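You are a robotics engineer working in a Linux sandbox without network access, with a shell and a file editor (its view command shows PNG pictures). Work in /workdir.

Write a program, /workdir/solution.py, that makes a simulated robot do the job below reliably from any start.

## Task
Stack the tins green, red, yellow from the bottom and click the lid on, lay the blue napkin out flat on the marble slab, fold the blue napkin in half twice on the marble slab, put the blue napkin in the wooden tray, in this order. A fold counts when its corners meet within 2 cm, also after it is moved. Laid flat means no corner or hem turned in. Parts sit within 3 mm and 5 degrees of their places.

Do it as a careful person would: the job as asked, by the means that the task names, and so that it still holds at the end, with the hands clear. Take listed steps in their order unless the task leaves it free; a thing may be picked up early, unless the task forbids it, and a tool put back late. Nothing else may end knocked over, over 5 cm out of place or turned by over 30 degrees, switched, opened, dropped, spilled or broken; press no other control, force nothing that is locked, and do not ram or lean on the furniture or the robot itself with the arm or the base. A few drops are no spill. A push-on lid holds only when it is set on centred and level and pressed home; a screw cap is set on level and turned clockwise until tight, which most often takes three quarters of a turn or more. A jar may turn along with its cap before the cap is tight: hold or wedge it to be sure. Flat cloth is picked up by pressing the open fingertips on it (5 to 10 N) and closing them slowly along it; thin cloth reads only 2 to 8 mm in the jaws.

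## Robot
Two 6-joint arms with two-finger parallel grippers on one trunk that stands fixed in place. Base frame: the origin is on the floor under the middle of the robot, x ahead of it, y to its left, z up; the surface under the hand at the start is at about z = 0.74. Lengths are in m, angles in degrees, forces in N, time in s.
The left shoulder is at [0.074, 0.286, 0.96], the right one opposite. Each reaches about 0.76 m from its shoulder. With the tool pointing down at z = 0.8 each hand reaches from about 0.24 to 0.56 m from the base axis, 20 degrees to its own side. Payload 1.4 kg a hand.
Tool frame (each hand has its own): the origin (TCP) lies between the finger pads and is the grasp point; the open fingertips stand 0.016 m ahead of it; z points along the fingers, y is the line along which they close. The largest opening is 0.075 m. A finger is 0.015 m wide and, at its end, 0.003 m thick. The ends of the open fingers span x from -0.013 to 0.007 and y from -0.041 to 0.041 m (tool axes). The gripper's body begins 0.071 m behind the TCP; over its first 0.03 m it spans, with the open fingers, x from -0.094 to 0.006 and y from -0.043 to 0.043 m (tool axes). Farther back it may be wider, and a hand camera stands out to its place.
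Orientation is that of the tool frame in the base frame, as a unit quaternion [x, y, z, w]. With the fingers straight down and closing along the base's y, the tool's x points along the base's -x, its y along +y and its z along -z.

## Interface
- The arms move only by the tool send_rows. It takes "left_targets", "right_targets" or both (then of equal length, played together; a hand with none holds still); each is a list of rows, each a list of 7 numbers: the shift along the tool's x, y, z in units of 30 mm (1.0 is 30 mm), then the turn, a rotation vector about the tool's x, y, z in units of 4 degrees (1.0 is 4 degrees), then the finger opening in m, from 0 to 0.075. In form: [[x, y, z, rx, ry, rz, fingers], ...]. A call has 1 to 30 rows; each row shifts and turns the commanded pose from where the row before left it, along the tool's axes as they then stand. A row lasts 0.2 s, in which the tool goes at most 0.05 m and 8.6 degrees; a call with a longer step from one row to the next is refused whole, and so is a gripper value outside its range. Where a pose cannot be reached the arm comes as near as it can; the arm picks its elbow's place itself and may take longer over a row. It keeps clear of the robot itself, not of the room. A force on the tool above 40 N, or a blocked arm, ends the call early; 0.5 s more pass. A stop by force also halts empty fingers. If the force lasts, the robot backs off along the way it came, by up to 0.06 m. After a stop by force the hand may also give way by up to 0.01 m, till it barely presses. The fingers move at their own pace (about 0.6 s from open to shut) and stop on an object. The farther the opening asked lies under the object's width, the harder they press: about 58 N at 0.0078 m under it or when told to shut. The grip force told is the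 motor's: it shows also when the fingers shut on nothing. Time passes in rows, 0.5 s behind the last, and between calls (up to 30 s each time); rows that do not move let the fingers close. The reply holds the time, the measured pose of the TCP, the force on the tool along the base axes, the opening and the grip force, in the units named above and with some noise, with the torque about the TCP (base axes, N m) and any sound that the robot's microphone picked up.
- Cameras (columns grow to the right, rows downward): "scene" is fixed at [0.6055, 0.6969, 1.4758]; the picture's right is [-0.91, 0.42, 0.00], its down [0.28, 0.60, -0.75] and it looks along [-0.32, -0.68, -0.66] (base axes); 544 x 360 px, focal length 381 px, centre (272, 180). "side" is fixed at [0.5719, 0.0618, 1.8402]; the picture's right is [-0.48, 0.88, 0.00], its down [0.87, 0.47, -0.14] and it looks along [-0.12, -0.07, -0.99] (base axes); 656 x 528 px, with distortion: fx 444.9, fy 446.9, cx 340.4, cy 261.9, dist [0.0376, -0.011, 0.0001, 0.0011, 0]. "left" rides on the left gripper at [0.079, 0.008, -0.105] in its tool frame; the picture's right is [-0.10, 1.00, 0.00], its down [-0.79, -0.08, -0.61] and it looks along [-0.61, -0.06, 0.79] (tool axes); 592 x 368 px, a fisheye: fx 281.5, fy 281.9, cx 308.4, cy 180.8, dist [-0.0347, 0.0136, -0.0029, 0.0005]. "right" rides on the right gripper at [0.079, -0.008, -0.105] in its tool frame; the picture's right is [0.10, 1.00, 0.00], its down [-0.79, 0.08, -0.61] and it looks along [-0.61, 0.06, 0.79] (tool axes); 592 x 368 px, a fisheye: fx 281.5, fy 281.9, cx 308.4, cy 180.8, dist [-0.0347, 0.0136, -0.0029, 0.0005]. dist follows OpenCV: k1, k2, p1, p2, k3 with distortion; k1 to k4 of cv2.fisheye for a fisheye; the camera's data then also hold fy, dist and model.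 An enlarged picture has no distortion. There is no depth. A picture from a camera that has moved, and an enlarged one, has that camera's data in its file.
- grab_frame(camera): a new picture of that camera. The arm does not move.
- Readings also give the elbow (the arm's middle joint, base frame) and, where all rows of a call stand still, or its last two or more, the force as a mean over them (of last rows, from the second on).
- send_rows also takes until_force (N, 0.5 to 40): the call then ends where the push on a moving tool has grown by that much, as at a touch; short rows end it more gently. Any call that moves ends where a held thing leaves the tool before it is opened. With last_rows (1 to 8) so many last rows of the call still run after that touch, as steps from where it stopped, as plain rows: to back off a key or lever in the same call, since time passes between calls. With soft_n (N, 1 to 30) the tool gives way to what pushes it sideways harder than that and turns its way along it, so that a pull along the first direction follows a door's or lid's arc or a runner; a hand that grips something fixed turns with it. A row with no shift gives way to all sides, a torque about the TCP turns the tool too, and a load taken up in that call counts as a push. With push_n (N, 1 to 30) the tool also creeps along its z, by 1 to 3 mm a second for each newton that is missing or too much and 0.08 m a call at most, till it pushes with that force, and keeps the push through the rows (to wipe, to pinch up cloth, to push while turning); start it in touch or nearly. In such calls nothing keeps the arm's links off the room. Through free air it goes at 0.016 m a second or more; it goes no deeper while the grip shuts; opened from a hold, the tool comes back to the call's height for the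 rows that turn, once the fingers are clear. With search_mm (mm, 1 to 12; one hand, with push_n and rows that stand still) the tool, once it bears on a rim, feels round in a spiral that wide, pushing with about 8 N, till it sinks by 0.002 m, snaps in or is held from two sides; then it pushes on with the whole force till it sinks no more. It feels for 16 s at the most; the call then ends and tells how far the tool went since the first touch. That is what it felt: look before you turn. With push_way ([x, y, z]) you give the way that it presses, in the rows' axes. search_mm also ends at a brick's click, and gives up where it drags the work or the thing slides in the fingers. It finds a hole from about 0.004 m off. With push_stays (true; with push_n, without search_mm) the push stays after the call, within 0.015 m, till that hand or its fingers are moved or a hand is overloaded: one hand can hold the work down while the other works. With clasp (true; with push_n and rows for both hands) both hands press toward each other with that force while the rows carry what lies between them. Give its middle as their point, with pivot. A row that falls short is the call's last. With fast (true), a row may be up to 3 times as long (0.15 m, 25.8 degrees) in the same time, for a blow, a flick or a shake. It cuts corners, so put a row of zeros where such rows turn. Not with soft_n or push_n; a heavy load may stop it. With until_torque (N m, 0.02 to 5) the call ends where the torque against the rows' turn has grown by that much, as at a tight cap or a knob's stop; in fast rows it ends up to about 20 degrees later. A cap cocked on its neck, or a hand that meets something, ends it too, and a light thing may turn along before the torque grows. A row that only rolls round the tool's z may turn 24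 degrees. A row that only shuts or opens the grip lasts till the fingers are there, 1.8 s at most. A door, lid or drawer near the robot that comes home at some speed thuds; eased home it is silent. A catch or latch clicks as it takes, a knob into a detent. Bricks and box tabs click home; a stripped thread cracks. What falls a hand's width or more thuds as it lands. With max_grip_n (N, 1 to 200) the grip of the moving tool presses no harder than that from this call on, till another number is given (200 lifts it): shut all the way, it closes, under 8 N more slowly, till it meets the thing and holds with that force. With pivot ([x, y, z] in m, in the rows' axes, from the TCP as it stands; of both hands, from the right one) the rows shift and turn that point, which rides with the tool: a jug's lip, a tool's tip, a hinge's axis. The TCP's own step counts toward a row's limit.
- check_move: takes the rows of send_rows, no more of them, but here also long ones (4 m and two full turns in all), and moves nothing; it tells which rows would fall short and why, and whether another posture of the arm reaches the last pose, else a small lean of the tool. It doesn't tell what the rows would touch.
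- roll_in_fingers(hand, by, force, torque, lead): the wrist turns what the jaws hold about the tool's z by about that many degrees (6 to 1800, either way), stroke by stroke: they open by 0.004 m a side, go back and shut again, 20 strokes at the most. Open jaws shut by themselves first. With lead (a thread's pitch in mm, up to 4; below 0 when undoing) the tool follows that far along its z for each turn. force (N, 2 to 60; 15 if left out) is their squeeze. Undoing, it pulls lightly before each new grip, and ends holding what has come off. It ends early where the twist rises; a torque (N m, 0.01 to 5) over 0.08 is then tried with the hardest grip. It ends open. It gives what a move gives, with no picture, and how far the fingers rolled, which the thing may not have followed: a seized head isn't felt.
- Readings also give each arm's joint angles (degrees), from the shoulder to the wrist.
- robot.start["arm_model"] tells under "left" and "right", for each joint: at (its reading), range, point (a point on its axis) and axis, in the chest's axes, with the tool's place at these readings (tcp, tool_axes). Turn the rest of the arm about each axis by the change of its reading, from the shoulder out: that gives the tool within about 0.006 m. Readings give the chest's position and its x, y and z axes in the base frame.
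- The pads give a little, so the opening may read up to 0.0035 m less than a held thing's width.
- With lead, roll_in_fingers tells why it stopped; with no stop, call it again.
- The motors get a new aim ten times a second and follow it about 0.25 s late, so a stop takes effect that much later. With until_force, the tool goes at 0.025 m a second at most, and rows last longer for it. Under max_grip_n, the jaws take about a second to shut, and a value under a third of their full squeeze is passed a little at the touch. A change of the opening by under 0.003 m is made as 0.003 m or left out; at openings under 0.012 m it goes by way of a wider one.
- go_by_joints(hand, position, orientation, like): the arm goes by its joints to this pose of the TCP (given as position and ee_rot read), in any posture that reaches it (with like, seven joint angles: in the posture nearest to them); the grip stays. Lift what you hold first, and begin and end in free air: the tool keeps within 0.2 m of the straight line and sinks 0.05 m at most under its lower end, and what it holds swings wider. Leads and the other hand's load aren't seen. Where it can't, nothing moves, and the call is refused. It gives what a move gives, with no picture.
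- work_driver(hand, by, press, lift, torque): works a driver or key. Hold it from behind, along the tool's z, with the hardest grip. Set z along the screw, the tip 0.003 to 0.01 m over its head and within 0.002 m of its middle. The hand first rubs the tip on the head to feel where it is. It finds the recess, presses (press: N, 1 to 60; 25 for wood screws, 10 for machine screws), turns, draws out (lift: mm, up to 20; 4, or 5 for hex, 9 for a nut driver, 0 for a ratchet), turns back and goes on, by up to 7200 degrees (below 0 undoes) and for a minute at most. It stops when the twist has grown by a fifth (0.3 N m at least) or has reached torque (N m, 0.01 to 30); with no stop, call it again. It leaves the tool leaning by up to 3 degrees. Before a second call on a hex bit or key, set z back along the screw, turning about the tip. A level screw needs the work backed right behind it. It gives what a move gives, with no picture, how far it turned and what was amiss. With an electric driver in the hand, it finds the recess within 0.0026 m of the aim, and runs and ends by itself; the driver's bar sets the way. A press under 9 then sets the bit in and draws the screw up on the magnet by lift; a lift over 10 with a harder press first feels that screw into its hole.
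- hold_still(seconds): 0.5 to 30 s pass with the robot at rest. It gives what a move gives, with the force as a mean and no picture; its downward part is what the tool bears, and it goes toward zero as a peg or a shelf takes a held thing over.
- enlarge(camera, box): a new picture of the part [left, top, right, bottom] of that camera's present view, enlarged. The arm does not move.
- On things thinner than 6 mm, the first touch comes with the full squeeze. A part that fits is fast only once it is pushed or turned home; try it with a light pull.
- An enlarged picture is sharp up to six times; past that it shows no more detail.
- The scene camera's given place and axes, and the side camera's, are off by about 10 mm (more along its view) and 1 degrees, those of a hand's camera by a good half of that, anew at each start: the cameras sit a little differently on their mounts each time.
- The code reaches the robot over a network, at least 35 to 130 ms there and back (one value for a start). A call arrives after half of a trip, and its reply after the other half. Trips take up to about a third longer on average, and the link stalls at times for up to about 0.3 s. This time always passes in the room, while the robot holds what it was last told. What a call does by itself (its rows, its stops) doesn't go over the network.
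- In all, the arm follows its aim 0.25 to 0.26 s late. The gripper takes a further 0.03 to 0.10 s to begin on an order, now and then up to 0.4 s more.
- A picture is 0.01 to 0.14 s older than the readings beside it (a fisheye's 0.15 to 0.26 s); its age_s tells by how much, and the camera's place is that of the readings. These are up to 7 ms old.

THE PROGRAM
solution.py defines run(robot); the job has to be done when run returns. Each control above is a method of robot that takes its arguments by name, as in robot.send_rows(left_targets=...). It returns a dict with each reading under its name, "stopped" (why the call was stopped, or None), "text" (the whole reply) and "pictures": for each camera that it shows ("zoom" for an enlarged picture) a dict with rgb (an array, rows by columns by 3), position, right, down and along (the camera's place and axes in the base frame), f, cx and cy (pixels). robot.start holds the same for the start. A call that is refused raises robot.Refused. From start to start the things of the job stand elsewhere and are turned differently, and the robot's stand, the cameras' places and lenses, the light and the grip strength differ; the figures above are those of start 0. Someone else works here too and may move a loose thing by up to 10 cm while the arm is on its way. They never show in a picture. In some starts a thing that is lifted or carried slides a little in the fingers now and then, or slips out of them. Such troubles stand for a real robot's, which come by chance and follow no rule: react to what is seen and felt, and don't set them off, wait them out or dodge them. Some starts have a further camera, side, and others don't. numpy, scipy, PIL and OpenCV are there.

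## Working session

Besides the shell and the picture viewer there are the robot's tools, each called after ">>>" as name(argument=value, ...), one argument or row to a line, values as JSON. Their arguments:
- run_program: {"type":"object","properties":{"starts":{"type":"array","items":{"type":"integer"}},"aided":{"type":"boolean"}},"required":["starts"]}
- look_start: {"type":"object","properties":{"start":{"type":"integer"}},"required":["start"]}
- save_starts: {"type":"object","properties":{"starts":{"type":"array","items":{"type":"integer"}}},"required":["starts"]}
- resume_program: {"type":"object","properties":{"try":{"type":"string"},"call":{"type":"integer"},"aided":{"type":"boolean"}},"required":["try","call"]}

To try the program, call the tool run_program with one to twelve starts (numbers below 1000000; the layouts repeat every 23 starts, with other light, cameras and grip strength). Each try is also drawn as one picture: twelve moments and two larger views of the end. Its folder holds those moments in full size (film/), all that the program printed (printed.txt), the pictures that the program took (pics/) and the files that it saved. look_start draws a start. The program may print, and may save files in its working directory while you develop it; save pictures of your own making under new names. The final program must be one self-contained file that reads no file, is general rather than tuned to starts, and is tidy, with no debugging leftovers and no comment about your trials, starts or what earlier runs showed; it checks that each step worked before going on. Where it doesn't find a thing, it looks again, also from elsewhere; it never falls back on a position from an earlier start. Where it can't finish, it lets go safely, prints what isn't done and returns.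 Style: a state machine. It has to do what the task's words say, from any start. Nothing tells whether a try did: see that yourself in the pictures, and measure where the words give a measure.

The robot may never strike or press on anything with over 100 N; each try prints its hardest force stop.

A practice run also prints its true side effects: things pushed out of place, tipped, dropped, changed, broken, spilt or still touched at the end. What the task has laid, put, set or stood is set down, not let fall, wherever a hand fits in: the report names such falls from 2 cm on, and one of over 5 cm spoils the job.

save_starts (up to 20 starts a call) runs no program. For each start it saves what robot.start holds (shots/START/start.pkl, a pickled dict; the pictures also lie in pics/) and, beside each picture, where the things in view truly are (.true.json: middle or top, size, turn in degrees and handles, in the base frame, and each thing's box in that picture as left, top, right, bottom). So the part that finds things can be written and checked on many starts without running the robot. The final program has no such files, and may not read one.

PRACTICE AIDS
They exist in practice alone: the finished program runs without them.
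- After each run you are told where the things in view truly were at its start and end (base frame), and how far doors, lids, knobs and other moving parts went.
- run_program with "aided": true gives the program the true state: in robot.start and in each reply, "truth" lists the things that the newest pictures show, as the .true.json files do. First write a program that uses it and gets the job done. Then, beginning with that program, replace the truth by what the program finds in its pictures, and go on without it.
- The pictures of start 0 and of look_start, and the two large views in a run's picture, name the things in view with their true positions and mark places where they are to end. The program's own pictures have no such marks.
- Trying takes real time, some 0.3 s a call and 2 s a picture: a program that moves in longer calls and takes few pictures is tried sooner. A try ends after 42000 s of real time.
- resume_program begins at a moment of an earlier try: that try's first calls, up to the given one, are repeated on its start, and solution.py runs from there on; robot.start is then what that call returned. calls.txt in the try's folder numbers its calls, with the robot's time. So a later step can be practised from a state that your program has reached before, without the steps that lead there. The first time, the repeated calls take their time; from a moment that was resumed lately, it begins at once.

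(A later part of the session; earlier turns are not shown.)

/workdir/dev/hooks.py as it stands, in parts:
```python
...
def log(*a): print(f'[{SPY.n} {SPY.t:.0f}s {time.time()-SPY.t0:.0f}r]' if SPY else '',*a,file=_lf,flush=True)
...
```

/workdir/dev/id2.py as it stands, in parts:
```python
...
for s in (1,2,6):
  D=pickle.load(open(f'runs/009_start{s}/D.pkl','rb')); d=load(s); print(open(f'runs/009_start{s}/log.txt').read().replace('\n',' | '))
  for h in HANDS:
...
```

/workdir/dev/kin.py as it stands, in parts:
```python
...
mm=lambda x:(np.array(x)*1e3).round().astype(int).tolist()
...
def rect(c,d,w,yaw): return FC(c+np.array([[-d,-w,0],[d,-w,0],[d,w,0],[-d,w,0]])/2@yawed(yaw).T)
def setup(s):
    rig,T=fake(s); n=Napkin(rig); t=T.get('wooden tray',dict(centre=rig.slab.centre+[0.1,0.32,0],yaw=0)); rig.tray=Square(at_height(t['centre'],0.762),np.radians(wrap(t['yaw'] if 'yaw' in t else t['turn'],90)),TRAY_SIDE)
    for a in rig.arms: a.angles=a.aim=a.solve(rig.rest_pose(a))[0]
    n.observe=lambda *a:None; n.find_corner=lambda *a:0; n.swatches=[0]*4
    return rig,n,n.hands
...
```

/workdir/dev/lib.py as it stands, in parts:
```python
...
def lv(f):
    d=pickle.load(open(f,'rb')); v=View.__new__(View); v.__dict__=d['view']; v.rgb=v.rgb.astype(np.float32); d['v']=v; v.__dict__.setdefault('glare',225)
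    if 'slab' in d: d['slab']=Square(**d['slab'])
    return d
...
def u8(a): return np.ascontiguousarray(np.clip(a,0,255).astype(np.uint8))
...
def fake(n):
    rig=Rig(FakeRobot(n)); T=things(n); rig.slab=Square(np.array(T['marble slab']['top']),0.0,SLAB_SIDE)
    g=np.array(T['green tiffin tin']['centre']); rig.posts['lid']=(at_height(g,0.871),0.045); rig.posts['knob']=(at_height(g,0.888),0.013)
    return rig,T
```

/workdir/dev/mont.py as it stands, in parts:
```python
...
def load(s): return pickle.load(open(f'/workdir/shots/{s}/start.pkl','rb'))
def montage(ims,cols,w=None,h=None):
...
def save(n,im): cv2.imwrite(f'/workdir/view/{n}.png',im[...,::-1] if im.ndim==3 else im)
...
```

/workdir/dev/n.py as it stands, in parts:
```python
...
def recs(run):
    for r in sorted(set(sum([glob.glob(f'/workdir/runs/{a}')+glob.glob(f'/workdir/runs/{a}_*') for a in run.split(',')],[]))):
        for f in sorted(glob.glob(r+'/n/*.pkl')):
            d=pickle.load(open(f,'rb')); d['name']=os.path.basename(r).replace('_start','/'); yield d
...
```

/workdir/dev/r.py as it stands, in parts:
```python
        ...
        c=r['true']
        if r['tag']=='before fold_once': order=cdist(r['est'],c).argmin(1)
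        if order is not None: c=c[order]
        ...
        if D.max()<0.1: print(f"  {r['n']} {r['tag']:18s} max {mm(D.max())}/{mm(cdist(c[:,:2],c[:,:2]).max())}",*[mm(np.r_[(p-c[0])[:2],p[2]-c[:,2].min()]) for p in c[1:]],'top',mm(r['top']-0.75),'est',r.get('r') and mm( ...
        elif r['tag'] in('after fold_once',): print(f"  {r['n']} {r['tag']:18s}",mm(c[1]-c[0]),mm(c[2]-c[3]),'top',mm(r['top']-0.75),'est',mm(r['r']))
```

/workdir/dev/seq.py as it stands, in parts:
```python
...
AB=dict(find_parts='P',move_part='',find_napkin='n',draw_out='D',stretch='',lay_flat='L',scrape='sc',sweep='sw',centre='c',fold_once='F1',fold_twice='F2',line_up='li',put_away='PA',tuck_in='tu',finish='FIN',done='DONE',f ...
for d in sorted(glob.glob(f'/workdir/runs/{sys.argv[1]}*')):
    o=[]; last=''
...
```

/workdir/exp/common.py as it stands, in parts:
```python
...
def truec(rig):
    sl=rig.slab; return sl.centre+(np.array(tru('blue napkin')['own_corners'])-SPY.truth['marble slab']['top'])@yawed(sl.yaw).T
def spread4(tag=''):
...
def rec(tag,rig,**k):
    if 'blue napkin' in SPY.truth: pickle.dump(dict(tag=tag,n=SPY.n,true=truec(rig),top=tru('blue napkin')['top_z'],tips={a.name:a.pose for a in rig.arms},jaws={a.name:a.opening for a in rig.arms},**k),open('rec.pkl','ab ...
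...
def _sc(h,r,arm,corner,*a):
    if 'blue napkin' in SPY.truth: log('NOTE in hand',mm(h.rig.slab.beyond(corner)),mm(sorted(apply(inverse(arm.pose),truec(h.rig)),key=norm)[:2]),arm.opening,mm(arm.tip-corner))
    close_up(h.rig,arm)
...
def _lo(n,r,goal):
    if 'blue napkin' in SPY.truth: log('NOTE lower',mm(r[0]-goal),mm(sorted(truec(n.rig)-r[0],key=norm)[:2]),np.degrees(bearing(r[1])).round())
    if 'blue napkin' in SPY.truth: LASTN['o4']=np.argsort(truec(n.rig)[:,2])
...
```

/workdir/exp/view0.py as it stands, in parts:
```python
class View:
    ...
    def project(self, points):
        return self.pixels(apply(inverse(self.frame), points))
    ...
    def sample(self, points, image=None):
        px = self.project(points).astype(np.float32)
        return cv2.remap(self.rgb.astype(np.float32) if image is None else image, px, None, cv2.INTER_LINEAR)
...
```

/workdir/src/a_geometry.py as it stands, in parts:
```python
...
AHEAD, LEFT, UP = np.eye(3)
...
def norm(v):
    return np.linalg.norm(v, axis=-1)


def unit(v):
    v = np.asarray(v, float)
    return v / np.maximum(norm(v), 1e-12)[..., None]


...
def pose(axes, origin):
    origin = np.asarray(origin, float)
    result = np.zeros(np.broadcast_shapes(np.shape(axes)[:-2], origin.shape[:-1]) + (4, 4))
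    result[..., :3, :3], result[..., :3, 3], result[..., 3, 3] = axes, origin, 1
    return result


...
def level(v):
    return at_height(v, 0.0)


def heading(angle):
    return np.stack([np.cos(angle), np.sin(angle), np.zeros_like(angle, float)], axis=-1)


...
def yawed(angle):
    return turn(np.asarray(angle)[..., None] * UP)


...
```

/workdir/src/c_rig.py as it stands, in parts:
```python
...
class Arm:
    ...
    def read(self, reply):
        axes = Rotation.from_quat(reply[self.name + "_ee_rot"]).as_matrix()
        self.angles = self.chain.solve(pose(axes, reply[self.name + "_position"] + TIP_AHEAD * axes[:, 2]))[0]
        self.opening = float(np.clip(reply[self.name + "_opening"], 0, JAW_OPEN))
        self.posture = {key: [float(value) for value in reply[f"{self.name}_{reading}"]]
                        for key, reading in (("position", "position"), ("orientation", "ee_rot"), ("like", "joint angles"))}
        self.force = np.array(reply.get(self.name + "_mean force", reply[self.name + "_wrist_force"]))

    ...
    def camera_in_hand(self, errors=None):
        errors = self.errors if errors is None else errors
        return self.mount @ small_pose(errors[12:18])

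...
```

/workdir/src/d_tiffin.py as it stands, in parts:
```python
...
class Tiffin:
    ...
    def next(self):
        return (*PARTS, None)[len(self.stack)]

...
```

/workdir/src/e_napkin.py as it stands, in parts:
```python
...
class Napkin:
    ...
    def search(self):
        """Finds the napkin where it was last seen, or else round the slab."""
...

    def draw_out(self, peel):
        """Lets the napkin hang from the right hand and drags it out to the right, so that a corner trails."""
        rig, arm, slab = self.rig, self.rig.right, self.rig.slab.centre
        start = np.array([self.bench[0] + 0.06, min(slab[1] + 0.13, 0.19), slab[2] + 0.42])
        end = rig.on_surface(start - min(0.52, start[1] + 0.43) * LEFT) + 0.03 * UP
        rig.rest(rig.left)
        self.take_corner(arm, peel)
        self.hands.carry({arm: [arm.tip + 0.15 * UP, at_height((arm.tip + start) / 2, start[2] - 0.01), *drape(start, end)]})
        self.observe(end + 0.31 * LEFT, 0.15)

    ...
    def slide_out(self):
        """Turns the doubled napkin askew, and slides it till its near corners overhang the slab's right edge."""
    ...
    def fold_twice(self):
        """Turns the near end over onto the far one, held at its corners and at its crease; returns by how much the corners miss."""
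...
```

```bash
cd /workdir/dev && cat > t_f2.py <<'E'
from kin import *
for s in map(int,sys.argv[1:]):
    rig,n,h=setup(s); sl=rig.slab.centre; n.cloth=rect(n.lane,0.155,0.31,0); n.look_closer=lambda *a:0; n.mismatch=lambda *a:0
    def st(p,t,f=6): n.cloth=rect(p,0.31,0.155,np.radians(30)); n.spine=heading(np.radians(120))
    n.slide_to=st; n.slide_out(); n.slide_out()
    def low(g):
        for a in rig.arms:
            P=g+np.array([[0,0.025,0],[0,0.07,0],[-0.04,0.025,0]]); a.lens.frame=a.pose@a.camera_in_hand(); print('\n   ',a.name,'px',a.lens.project(P).round().tolist(),'tip',a.lens.project(a.tip).round(),'eye',mm(a.lens.eye-P[0]),end='')
        return g,np.array([-AHEAD,LEFT])
    n.see_lower_corner=low; tp=h.tip_over; h.tip_over=lambda a,o:(print('  z',a.pose[:3,2].round(1),'y',a.pose[:3,1].round(1),'x',a.pose[:3,0].round(1)),tp(a,o))
    print(s,sl[:2],end='')
    try: n.fold_twice()
    except Setback as e: print('   FAIL',e)
E
python3 t_f2.py 7 0 4 17
cat > f2.py <<'E'
from lib import *
import re
# usage: f2.py RUN lo hi keys : per fold_twice: b before, h in hand, 1/2 looks, L/R laid, s scene, o observed, e end
rows=[]
for d in sorted(glob.glob(f'/workdir/runs/{sys.argv[1]}*')):
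    L=open(d+'/log.txt').read().splitlines(); cur={}; b=0
    for l in L:
        m=re.match(r'\[(\d+) ',l)
        if not m: continue
        n=int(m.group(1))
        if 'seen slide_to' in l or 'seen search' in l: b=n
        if 'NOTE in hand' in l: cur={'b':b,'h':n+2}
        if 'NOTE lower' in l: cur['2' if '1' in cur else '1']=n
        if 'NOTE laid' in l: cur.update(L=n-2,R=n,s=n+1)
        if 'seen fold_twice' in l: cur['o']=n
        if 'RESULT fold_twice' in l: rows.append((d,{**cur,'e':n}))
lo,hi=int(sys.argv[2]),int(sys.argv[3]); ims=[]
for d,ks in rows[lo:hi]:
    for key in sys.argv[4]:
        k=ks[key]; x=lv(f'{d}/v/{k:04d}.pkl'); v=x['v']; im=u8(v.rgb)
        if 'slab' in x:
            sl=x['slab']; T=x['truth']; tc=sl.centre+(np.array(T['blue napkin']['own_corners'])-T['marble slab']['top'])@yawed(sl.yaw).T
            for i,p in enumerate(v.project(tc)): cv2.circle(im,tuple(np.clip(p,-99,9999).astype(int).tolist()),4,[(255,0,0),(0,255,0),(255,255,0),(255,0,255)][i],-1)
        cv2.putText(im,f'{d.split("start")[1]}@{k}',(5,30),0,1,(0,255,255),2); ims.append(im)
c=int(sys.argv[5]) if len(sys.argv)>5 else 6
print(len(rows)); save('v',montage(ims,c,1800//c,1800//c))
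E
python3 f2.py 224 0 8 2Ro 6
```

```text
7 [0.46 0.29]
    left px [[427.0, 73.0], [440.0, 49.0], [399.0, 72.0]] tip [309. 161.] eye [-186, 239, 213]
    right px [[192.0, -67.0], [204.0, -37.0], [231.0, -64.0]] tip [306. 159.] eye [-165, -161, 168]
    left px [[410.0, 132.0], [421.0, 108.0], [372.0, 127.0]] tip [309. 161.] eye [-62, 247, 149]
    right px [[179.0, 41.0], [204.0, 63.0], [234.0, 25.0]] tip [306. 159.] eye [-84, -154, 104]  z [ 0.   0.6 -0.8] y [-1.   0.1  0.1] x [-0.1 -0.8 -0.6]
0 [ 0.46 -0.06]
    left px [[494.0, 64.0], [508.0, 42.0], [463.0, 59.0]] tip [309. 160.] eye [-148, 252, 190]
    right px [[427.0, 199.0], [431.0, 163.0], [399.0, 193.0]] tip [306. 157.] eye [-180, -50, 295]
    left px [[411.0, 117.0], [430.0, 106.0], [377.0, 101.0]] tip [309. 160.] eye [-88, 266, 108]
    right px [[412.0, 174.0], [411.0, 123.0], [365.0, 171.0]] tip [306. 157.] eye [-53, -40, 233]  z [-0.1  0.5 -0.9] y [ 1.  -0.  -0.1] x [0.  0.9 0.5]
4 [0.36 0.14]
    left px [[445.0, 22.0], [459.0, -1.0], [414.0, 21.0]] tip [309. 161.] eye [-168, 253, 175]
    right px [[196.0, -54.0], [206.0, -24.0], [233.0, -51.0]] tip [306. 158.] eye [-168, -160, 181]
    left px [[392.0, 96.0], [409.0, 80.0], [355.0, 89.0]] tip [309. 161.] eye [-88, 261, 111]
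    right px [[181.0, 46.0], [205.0, 72.0], [235.0, 32.0]] tip [306. 158.] eye [-81, -152, 117]  z [-0.1  0.6 -0.8] y [-1.   0.   0.1] x [-0.  -0.8 -0.6]
17 [ 0.51 -0.11]
    left px [[495.0, 54.0], [511.0, 35.0], [464.0, 48.0]] tip [308. 160.] eye [-151, 265, 173]
    right px [[427.0, 183.0], [426.0, 147.0], [398.0, 180.0]] tip [306. 158.] eye [-184, -48, 295]
    left px [[410.0, 118.0], [422.0, 100.0], [374.0, 113.0]] tip [308. 160.] eye [-72, 272, 128]
    right px [[411.0, 174.0], [411.0, 124.0], [365.0, 172.0]] tip [306. 158.] eye [-53, -40, 233]  z [-0.1  0.5 -0.9] y [ 1.   0.  -0.1] x [0.  0.9 0.5]
17
```

View /workdir/view/v.png

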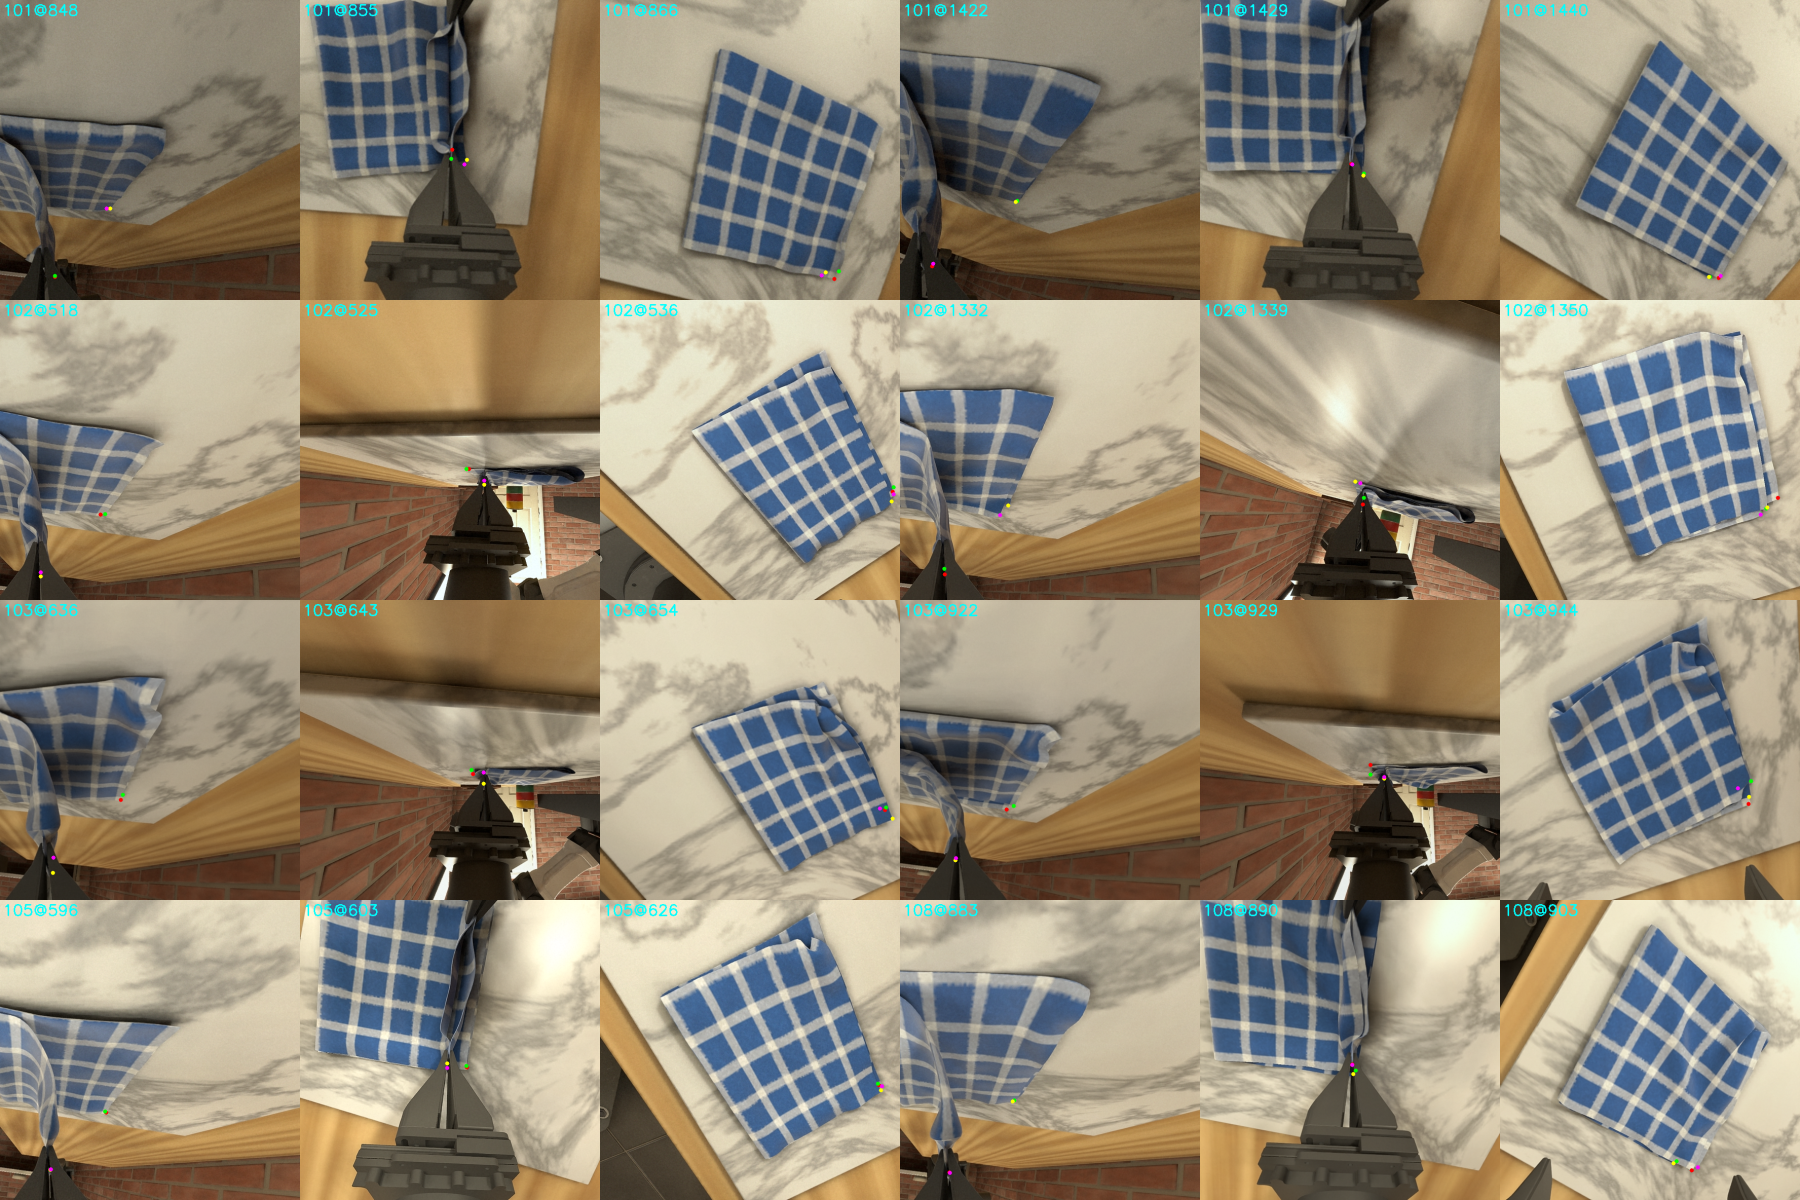

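```bash
cd /workdir/dev && cat > recs.py <<'E'
from lib import *
import re
mm=lambda x:(np.clip(np.array(x),-9.999,9.999)*1e3).round().astype(int).tolist()
def recs(d):
    R=[]
    if os.path.exists(d+'/rec.pkl'):
        f=open(d+'/rec.pkl','rb')
        try:
            while 1: R.append(pickle.load(f))
        except EOFError: pass
    return R
def dirs(a): return sum([sorted(glob.glob(f'/workdir/runs/{x}*')) for x in a],[])
def tcs(x): sl=x['slab']; T=x['truth']; return sl.centre+(np.array(T['blue napkin']['own_corners'])-T['marble slab']['top'])@yawed(sl.yaw).T
E
cat > t_pair.py <<'E'
from recs import *
# history of the two corner pairs (top minus lower; outward from the crease, along the strip) through the folding steps
for d in dirs(sys.argv[1:]):
    R=recs(d); ns=[pickle.load(open(f,'rb')) for f in sorted(glob.glob(d+'/n/*.pkl'))]
    E=sorted([(r['n'],r['tag'],r['true'],r) for r in R if r['tag'] in('before fold_once','after fold_once','after fold_twice','after line_up','after put_away')]+[(n['n'],n['who'],n['true'],n) for n in ns if n['who'] in('slide_to','draw_out')],key=lambda e:e[0]); o=None
    for n,tag,c,r in E:
        if tag=='before fold_once': o=cdist(r['est'],c).argmin(1); on=False; continue
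        if tag=='draw_out': on=False
        if tag=='after fold_once': print('\n'+d.split('start')[1],n,end=' '); on=True; two=False
        if o is None or not on: continue
        c=c[o]
        if tag=='after fold_twice': two=True
        if two and tag=='slide_to': continue
        if two:
            e=r['est']; dg=unit(level(c.mean(0)-e.mean(0))); al=yawed(np.pi/4)@dg; out=yawed(-np.pi/4)@dg; B=np.array([out,al,UP])
            print('|',tag[6:],*[str(mm(B@v)).replace(' ','') for v in(c[2]-c[3],c[1]-c[0],(c[0]+c[1]-c[2]-c[3])/2)],end=' ')
        else:
            al=unit(level(c[2]+c[3]-c[0]-c[1])); B=np.array([np.cross(al,UP),al,UP]); print('|',*[str(mm(B@v)[:2]).replace(' ','') for v in(c[2]-c[3],c[1]-c[0])],end=' ')
E
python3 t_pair.py 224
```

```text
101 759 | [-3,5] [2,1] | [-3,4] [2,2] | [-3,4] [6,-2] | fold_twice [-4,3,1] [-8,8,-11] [-3,13,5] | line_up [-5,4,1] [-7,8,-11] [-3,14,5] | put_away [-5,3,2] [-6,11,-10] [-8,7,5] 
101 1334 | [2,1] [-1,2] | [2,1] [-3,2] | [2,1] [-3,2] | [2,1] [-2,4] | fold_twice [1,-1,1] [-3,1,-2] [-7,9,4] | line_up [1,-1,0] [-3,1,-2] [-6,10,2] | put_away [0,1,1] [-4,2,0] [-4,3,1] 
102 439 | [5,-5] [-2,5] | [5,-4] [-1,6] | [4,-5] [-1,4] | fold_twice [4,-4,0] [-6,8,-2] [9,-6,1] | line_up [4,-5,0] [-6,7,-3] [8,-7,1] | put_away [4,-6,0] [-9,14,-1] [9,-11,2] 
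102 882 | [-31,8] [2,7] 
102 1261 | [0,-8] [-7,-10] | [2,-6] [-6,-10] | [2,-7] [-8,-9] | fold_twice [5,-8,-1] [-8,14,3] [-8,8,7] | line_up [6,-8,-1] [-7,13,3] [-8,8,7] | put_away [5,-6,0] [-5,13,4] [-11,9,7] 
103 562 | [4,1] [-4,13] | [4,2] [-4,12] | [5,2] [-5,13] | fold_twice [3,-2,0] [-15,-7,-12] [3,-4,7] 
103 847 | [-20,7] [4,-3] | [-19,6] [4,-3] | [-20,6] [5,-2] | fold_twice [-20,9,-2] [14,8,-1] [-3,-6,0] | line_up [-19,9,-2] [14,8,-1] [-3,-7,0] | put_away [-17,7,-5] [17,12,1] [-9,-6,-3] 
105 520 | [2,7] [1,-1] | [3,6] [2,0] | [3,5] [2,-1] | fold_twice [1,0,1] [-1,4,-3] [4,1,4] | line_up [1,1,1] [-3,5,-4] [4,1,5] | line_up [1,0,1] [-4,15,-2] [5,-6,5] | put_away [1,2,1] [-19,27,0] [11,-13,4] 
105 986 | [0,-3] [3,-2] 
105 1244 | [1,0] [7,1] 
105 1477 | [-28,-3] [1,6] 
108 811 | [4,-1] [-2,-2] | [5,-1] [-2,-2] | [5,-2] [-3,-1] | fold_twice [4,-1,0] [-5,7,-5] [-7,20,9] | line_up [4,-2,0] [-5,8,-5] [-7,20,9] | put_away [4,-1,0] [-6,11,-7] [-11,14,8] 
108 1424 | [4,-4] [1,3] | [4,-4] [1,4] | [4,-5] [4,1] | fold_twice [3,-4,0] [11,5,-9] [-15,14,5] | line_up [3,-4,0] [11,6,-9] [-15,14,5] | put_away [1,-4,0] [6,11,-5] [-12,11,4] 
109 587 | [-5,-4] [-16,-3] 
109 891 | [2,-6] [-23,-6] 
109 1127 | [10,9] [19,1] | [11,9] [19,2] | [11,10] [18,2] 
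109 1500 | [20,11] [-29,-1] | [21,12] [-29,0] | [20,10] [-28,-1] | [20,9] [-28,1] | fold_twice [18,7,12] [-159,-34,-17] [-71,-22,9] 
110 572 | [-11,5] [1,7] | [-11,5] [0,6] | [-11,6] [0,6] | [-11,5] [1,7] | fold_twice [0,5,0] [-1,2,0] [1,15,0] | line_up [1,5,0] [-2,2,0] [1,14,0] | put_away [-1,5,2] [-10,16,5] [3,6,3] 
110 1284 | [-7,1] [2,5] | [-8,1] [2,4] | [-7,1] [2,5] | [-8,1] [2,5] | fold_twice [-13,3,1] [-1,1,-2] [9,0,2] | line_up [-12,3,0] [-1,2,-2] [8,-1,2] | put_away [-12,1,0] [0,2,-1] [8,-3,1] 
92 1299 | [-10,-18] [9,-1] | [-9,-18] [3,1] | [-9,-18] [2,1] | fold_twice [-13,-14,1] [6,1,1] [18,0,7] | line_up [-13,-14,1] [6,2,1] [18,1,7] | put_away [-13,-15,0] [2,2,0] [19,1,4] 
93 921 | [-2,-8] [8,-5] | [0,-8] [6,-4] | [-1,-8] [5,-5] | [-2,-7] [5,-5] | fold_twice [3,-6,3] [-1,14,-1] [-2,1,3] 
96 705 | [53,-11] [-4,-5] | [51,-11] [-4,-6] | [51,-11] [-4,-4] | fold_twice [58,-9,1] [-5,18,-12] [10,-1,18] 
96 1051 | [1,-2] [5,4] 
97 530 | [2,4] [-5,6] | [3,4] [-5,7] | [2,4] [-5,6] | [3,3] [-5,7] | [1,3] [-6,7] | [2,3] [-6,7] | [2,4] [-6,8] | [2,3] [-6,6] | [2,3] [-5,7] | [2,2] [-8,6] | [2,3] [-7,5] | [2,3] [-8,6] 
97 1390 | [3,-3] [-2,6] | [5,-2] [-1,6] | [5,-2] [-1,6] | [5,-2] [-4,10] | [4,-3] [-4,10] | [4,-3] [-6,10] | [5,-3] [-5,10] | fold_twice [5,-3,2] [0,-1,-4] [13,7,5] | line_up [5,-3,2] [0,0,-3] [13,7,5] | put_away [4,-2,1] [-1,0,-4] [11,1,7] 
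99 637 | [2,0] [7,3] | [1,0] [6,3] | [1,-1] [5,3] | [1,0] [6,3] | fold_twice [1,1,0] [7,1,-2] [10,1,1] 
99 913 | [-24,5] [-2,19] 
```

```bash
cd /workdir/dev && cat > t_sw.py <<'E'
from recs import *
# swatch finds: plan picture round the corner, with guess (cyan), found (red), true (green), and the swatch
ims=[]; kind=sys.argv[2]
for d in dirs([sys.argv[1]]):
    R=recs(d)
    for i,r in enumerate(R):
        if r['tag']!='find': continue
        nxt=next(q['tag'] for q in R[i:] if q['tag']!='find')
        if not re.search(kind,nxt): continue
        x=lv(f"{d}/v/{r['n']:04d}.pkl"); g=np.arange(-25,75,0.5)/1000; L=r['legs']; P=r['guess']+np.dstack(np.meshgrid(g,g))@L
        im=u8(x['v'].sample(P)); inv=np.linalg.pinv(L); X=lambda q:tuple(np.clip((level(q-r['guess'])@inv*1e3+25)*2,-999,999).astype(int).tolist())
        cv2.drawMarker(im,X(r['guess']),(0,255,255),0,10,1); cv2.circle(im,X(r['found'][0]),5,(255,0,0),1)
        T=np.array(sorted(r['true'],key=lambda p:norm(p-r['guess']))[:2 if 'once' in nxt else 4])
        for p in T: cv2.circle(im,X(p),2,(0,255,0),-1)
        im[-48:,-48:]=u8((r['tints']+0.18)*500)[...,None]
        cv2.putText(im,f"{d.split('start')[1]}@{r['n']} f{r['found'][1]:.2f} t{mm(cdist(T,T).max())}",(1,11),0,0.45,(120,0,0),1); ims.append(im)
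print(len(ims)); save('v',montage(ims[:54],9))
E
python3 t_sw.py 224 once
```

```text
54
```

View /workdir/view/v.png

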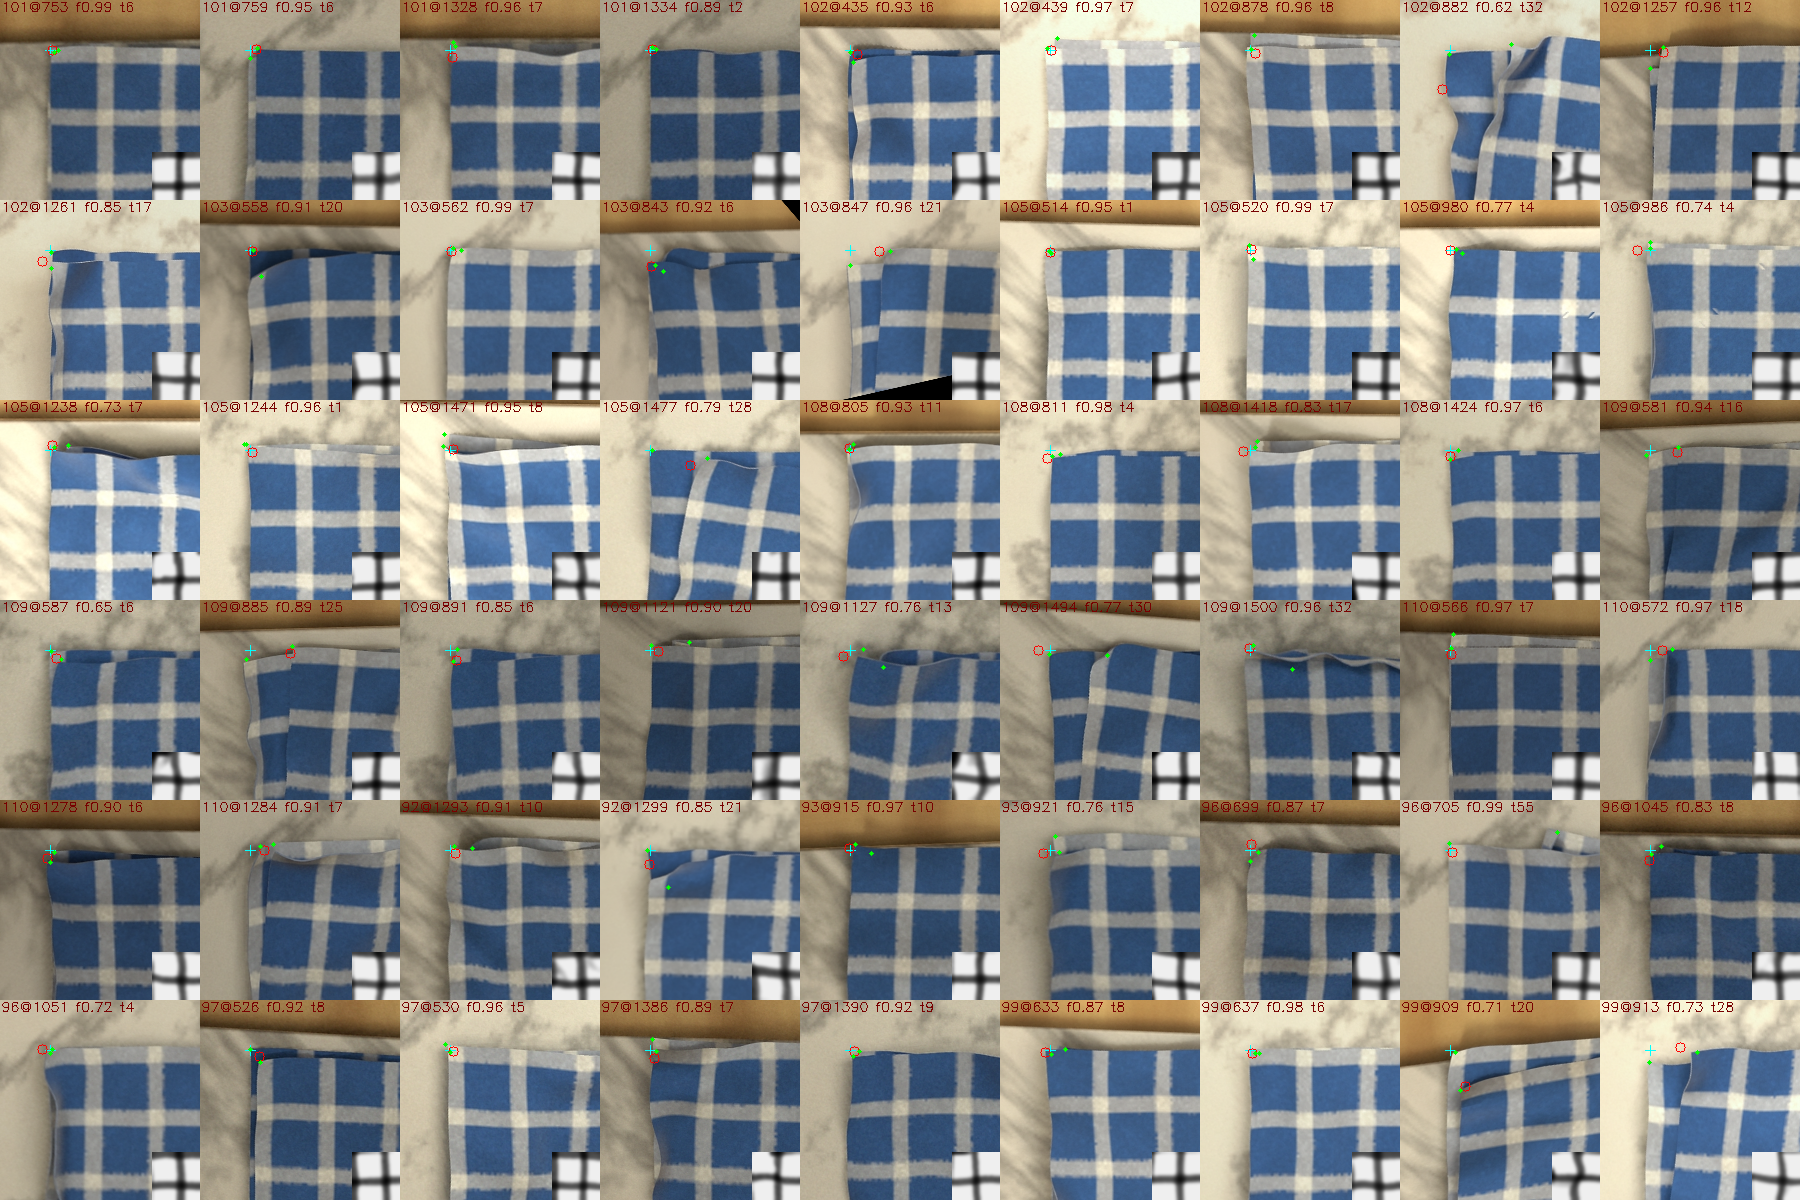

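```bash
cd /workdir; wc -l src/*.py exp/*.py dev/hooks.py dev/jobhooks.py dev/clothhooks.py; cat dev/x.sh; cat src/f_job.py
```

```text
   244 src/a_geometry.py
   180 src/b1_view.py
   127 src/b2_tiffin.py
   172 src/b3_napkin.py
   469 src/c_rig.py
   269 src/d_tiffin.py
   327 src/e_cloth.py
   436 src/e_napkin.py
   160 src/f_job.py
    26 exp/c1.py
    12 exp/c2.py
    18 exp/c3.py
    15 exp/c4.py
    23 exp/cal3.py
    24 exp/cal4.py
    23 exp/calib.py
    89 exp/common.py
    49 exp/common2.py
    61 exp/common3.py
    60 exp/common4.py
     8 exp/d1.py
    28 exp/d2.py
    15 exp/d3.py
    25 exp/d4.py
    14 exp/d5.py
    24 exp/d6.py
     9 exp/d7.py
    22 exp/d8.py
    25 exp/e1.py
     5 exp/f1.py
    24 exp/f2.py
     4 exp/f3.py
     8 exp/f4.py
    12 exp/f5.py
     1 exp/film.py
     1 exp/full.py
     2 exp/g.py
    17 exp/g1.py
    24 exp/g2.py
     8 exp/g3.py
     3 exp/g4.py
   149 exp/geom0.py
    26 exp/h.py
    20 exp/i.py
    33 exp/ident.py
    17 exp/j.py
     6 exp/k.py
   104 exp/lib0.py
    12 exp/loop.py
    40 exp/loop1.py
    53 exp/mid.py
    25 exp/p.py
    19 exp/probe.py
    21 exp/s1.py
    18 exp/s2.py
    27 exp/t1.py
    91 exp/two.py
    78 exp/view0.py
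     8 exp/w1.py
    24 exp/z1.py
    22 exp/z2.py
    43 dev/hooks.py
    32 dev/jobhooks.py
    76 dev/clothhooks.py
  4007 total
#!/bin/bash
cd /workdir; dev/mkexp.sh src/*.py dev/hooks.py dev/jobhooks.py dev/clothhooks.py "$@"


# ---------------------------------------------------------------- the job

class Job:
    """The state machine: each state is a method that returns the name of the next one."""

    AFTER_SETBACK = {"calibrate": "calibrate", "find_parts": "find_parts", "move_part": "find_parts"}
    PATIENCE = {"calibrate": 4, "find_parts": 10, "fold_once": 8, "finish": 3}
    REMEDIES = ("scrape", "sweep", "scrape", "smooth", "sweep", "scrape", "sweep")
    MOST_PULLS = 4

    def __init__(self, robot):
        self.rig = Rig(robot)
        self.tiffin, self.napkin = Tiffin(self.rig), Napkin(self.rig)
        self.state, self.visits = "calibrate", collections.Counter()
        self.folds, self.draws, self.layings, self.remedies, self.pulls = 0, 0, 0, 0, 0

    def calibrate(self):
        self.rig.locate_slab()
        self.rig.calibrate()
        return "find_parts"

    def find_parts(self):
        if self.tiffin.next is None:
            return "find_napkin"
        self.tiffin.survey()
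        return "move_part"

    def move_part(self):
        self.tiffin.move_next()
        return "move_part" if self.tiffin.next else "find_napkin"

    def find_napkin(self):
        self.napkin.search()
        return self.next_for_napkin()

    def next_for_napkin(self):
        """The state that follows from how the napkin lies; a fold only counts while the napkin keeps its shape."""
        napkin = self.napkin
        if self.folds == 2 and napkin.is_quartered():
            napkin.locate_tray()
            if napkin.is_in_tray():
                return "finish"
            return "tuck_in" if self.rig.tray.beyond(napkin.cloth.centre) < -0.055 else "line_up"
        if self.folds == 1 and napkin.is_halved():
            return "fold_twice" if napkin.overhangs() else "slide_out"
        self.folds = 0
        if napkin.is_flat():
            if napkin.slack_line() and self.pulls < self.MOST_PULLS:
                return "smooth"
            return "fold_once" if napkin.lies_at(napkin.mat) and napkin.is_on_slab() else "slide_to_mat"
        if napkin.is_nearly_flat() and self.remedies < len(self.REMEDIES):
            self.remedies += 1
            return self.REMEDIES[self.remedies - 1]
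        if napkin.shows_near_hem() and not napkin.is_folded() and self.layings < 2:
            return "lay_flat"
        return "draw_out" if napkin.is_in_reach() else "fetch"

    def fetch(self):
        self.napkin.fetch()
        return "find_napkin"

    def draw_out(self):
        stays_doubled = self.draws % 3 == 2 or self.layings and self.napkin.cloth.share < 0.55
        self.draws, self.layings, self.remedies, self.pulls = self.draws + 1, 0, 0, 0
        self.napkin.draw_out(peel=stays_doubled)
        return "stretch"

    def stretch(self):
        self.napkin.stretch()
        return self.next_for_napkin()

    def lay_flat(self):
        self.layings, self.remedies, self.pulls = self.layings + 1, 0, 0
        self.napkin.lay_flat()
        return self.next_for_napkin()

    def scrape(self):
        self.napkin.scrape()
        return self.next_for_napkin()

    def sweep(self):
        self.napkin.sweep()
        return self.next_for_napkin()

    def smooth(self):
        if self.napkin.slack_line():
            self.pulls += 1
            self.napkin.smooth()
        return self.next_for_napkin()

    def slide_to_mat(self):
        self.pulls = self.MOST_PULLS
        self.napkin.slide_to(self.napkin.mat, self.napkin.skew_to(self.rig.slab))
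        return self.next_for_napkin()

    def fold_once(self):
        self.folds = 1 if self.napkin.fold_once() <= FOLD_TOLERANCE else 0
        return self.next_for_napkin()

    def slide_out(self):
        self.napkin.slide_out()
        return self.next_for_napkin()

    def fold_twice(self):
        self.folds = 2 if self.napkin.fold_twice() <= FOLD_TOLERANCE else 0
        return self.next_for_napkin()

    def line_up(self):
        if self.rig.slab.beyond(self.napkin.cloth.centre) < -0.04:
            self.napkin.line_up()
        return "put_away" if self.napkin.is_quartered() else "find_napkin"

    def put_away(self):
        self.folds = 2 if self.napkin.put_away() <= FOLD_TOLERANCE else 0
        return self.next_for_napkin()

    def tuck_in(self):
        self.napkin.slide_to(self.rig.tray.centre, self.napkin.skew_to(self.rig.tray), 10)
        return self.next_for_napkin()

    def finish(self):
        for arm in self.rig.arms:
            self.rig.rest(arm)
        return "done"

    def step(self):
        """Runs one state; after a setback the hands put down what they hold, and the robot looks again."""
        try:
            self.state = getattr(self, self.state)()
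        except (Setback, self.rig.robot.Refused) as setback:
            self.report(setback)
            self.state = self.AFTER_SETBACK.get(self.state, "find_napkin")
            with contextlib.suppress(Setback, self.rig.robot.Refused):
                self.tiffin.put_back()
                self.napkin.put_down()

    def report(self, setback):
        print(f"Setback in {self.state}: {setback}")

    def left_to_do(self):
        stacking = ["click the lid on" if name == "lid" else f"stack the {name} tin" for name in PARTS[len(self.tiffin.stack):]]
        folding = ["lay the napkin flat and fold it", "fold the napkin a second time", "put the napkin in the tray"]
        return stacking + folding[self.folds:]

    def run(self):
        while self.state != "done" and self.visits[self.state] < self.PATIENCE.get(self.state, 30):
            self.visits[self.state] += 1
            self.step()
        if self.state == "done":
            print("The job is done.")
            return
        with contextlib.suppress(Setback, self.rig.robot.Refused):
            self.finish()
        print("Not done: " + "; ".join(self.left_to_do()) + ".")


def run(robot):
    Job(robot).run()
```

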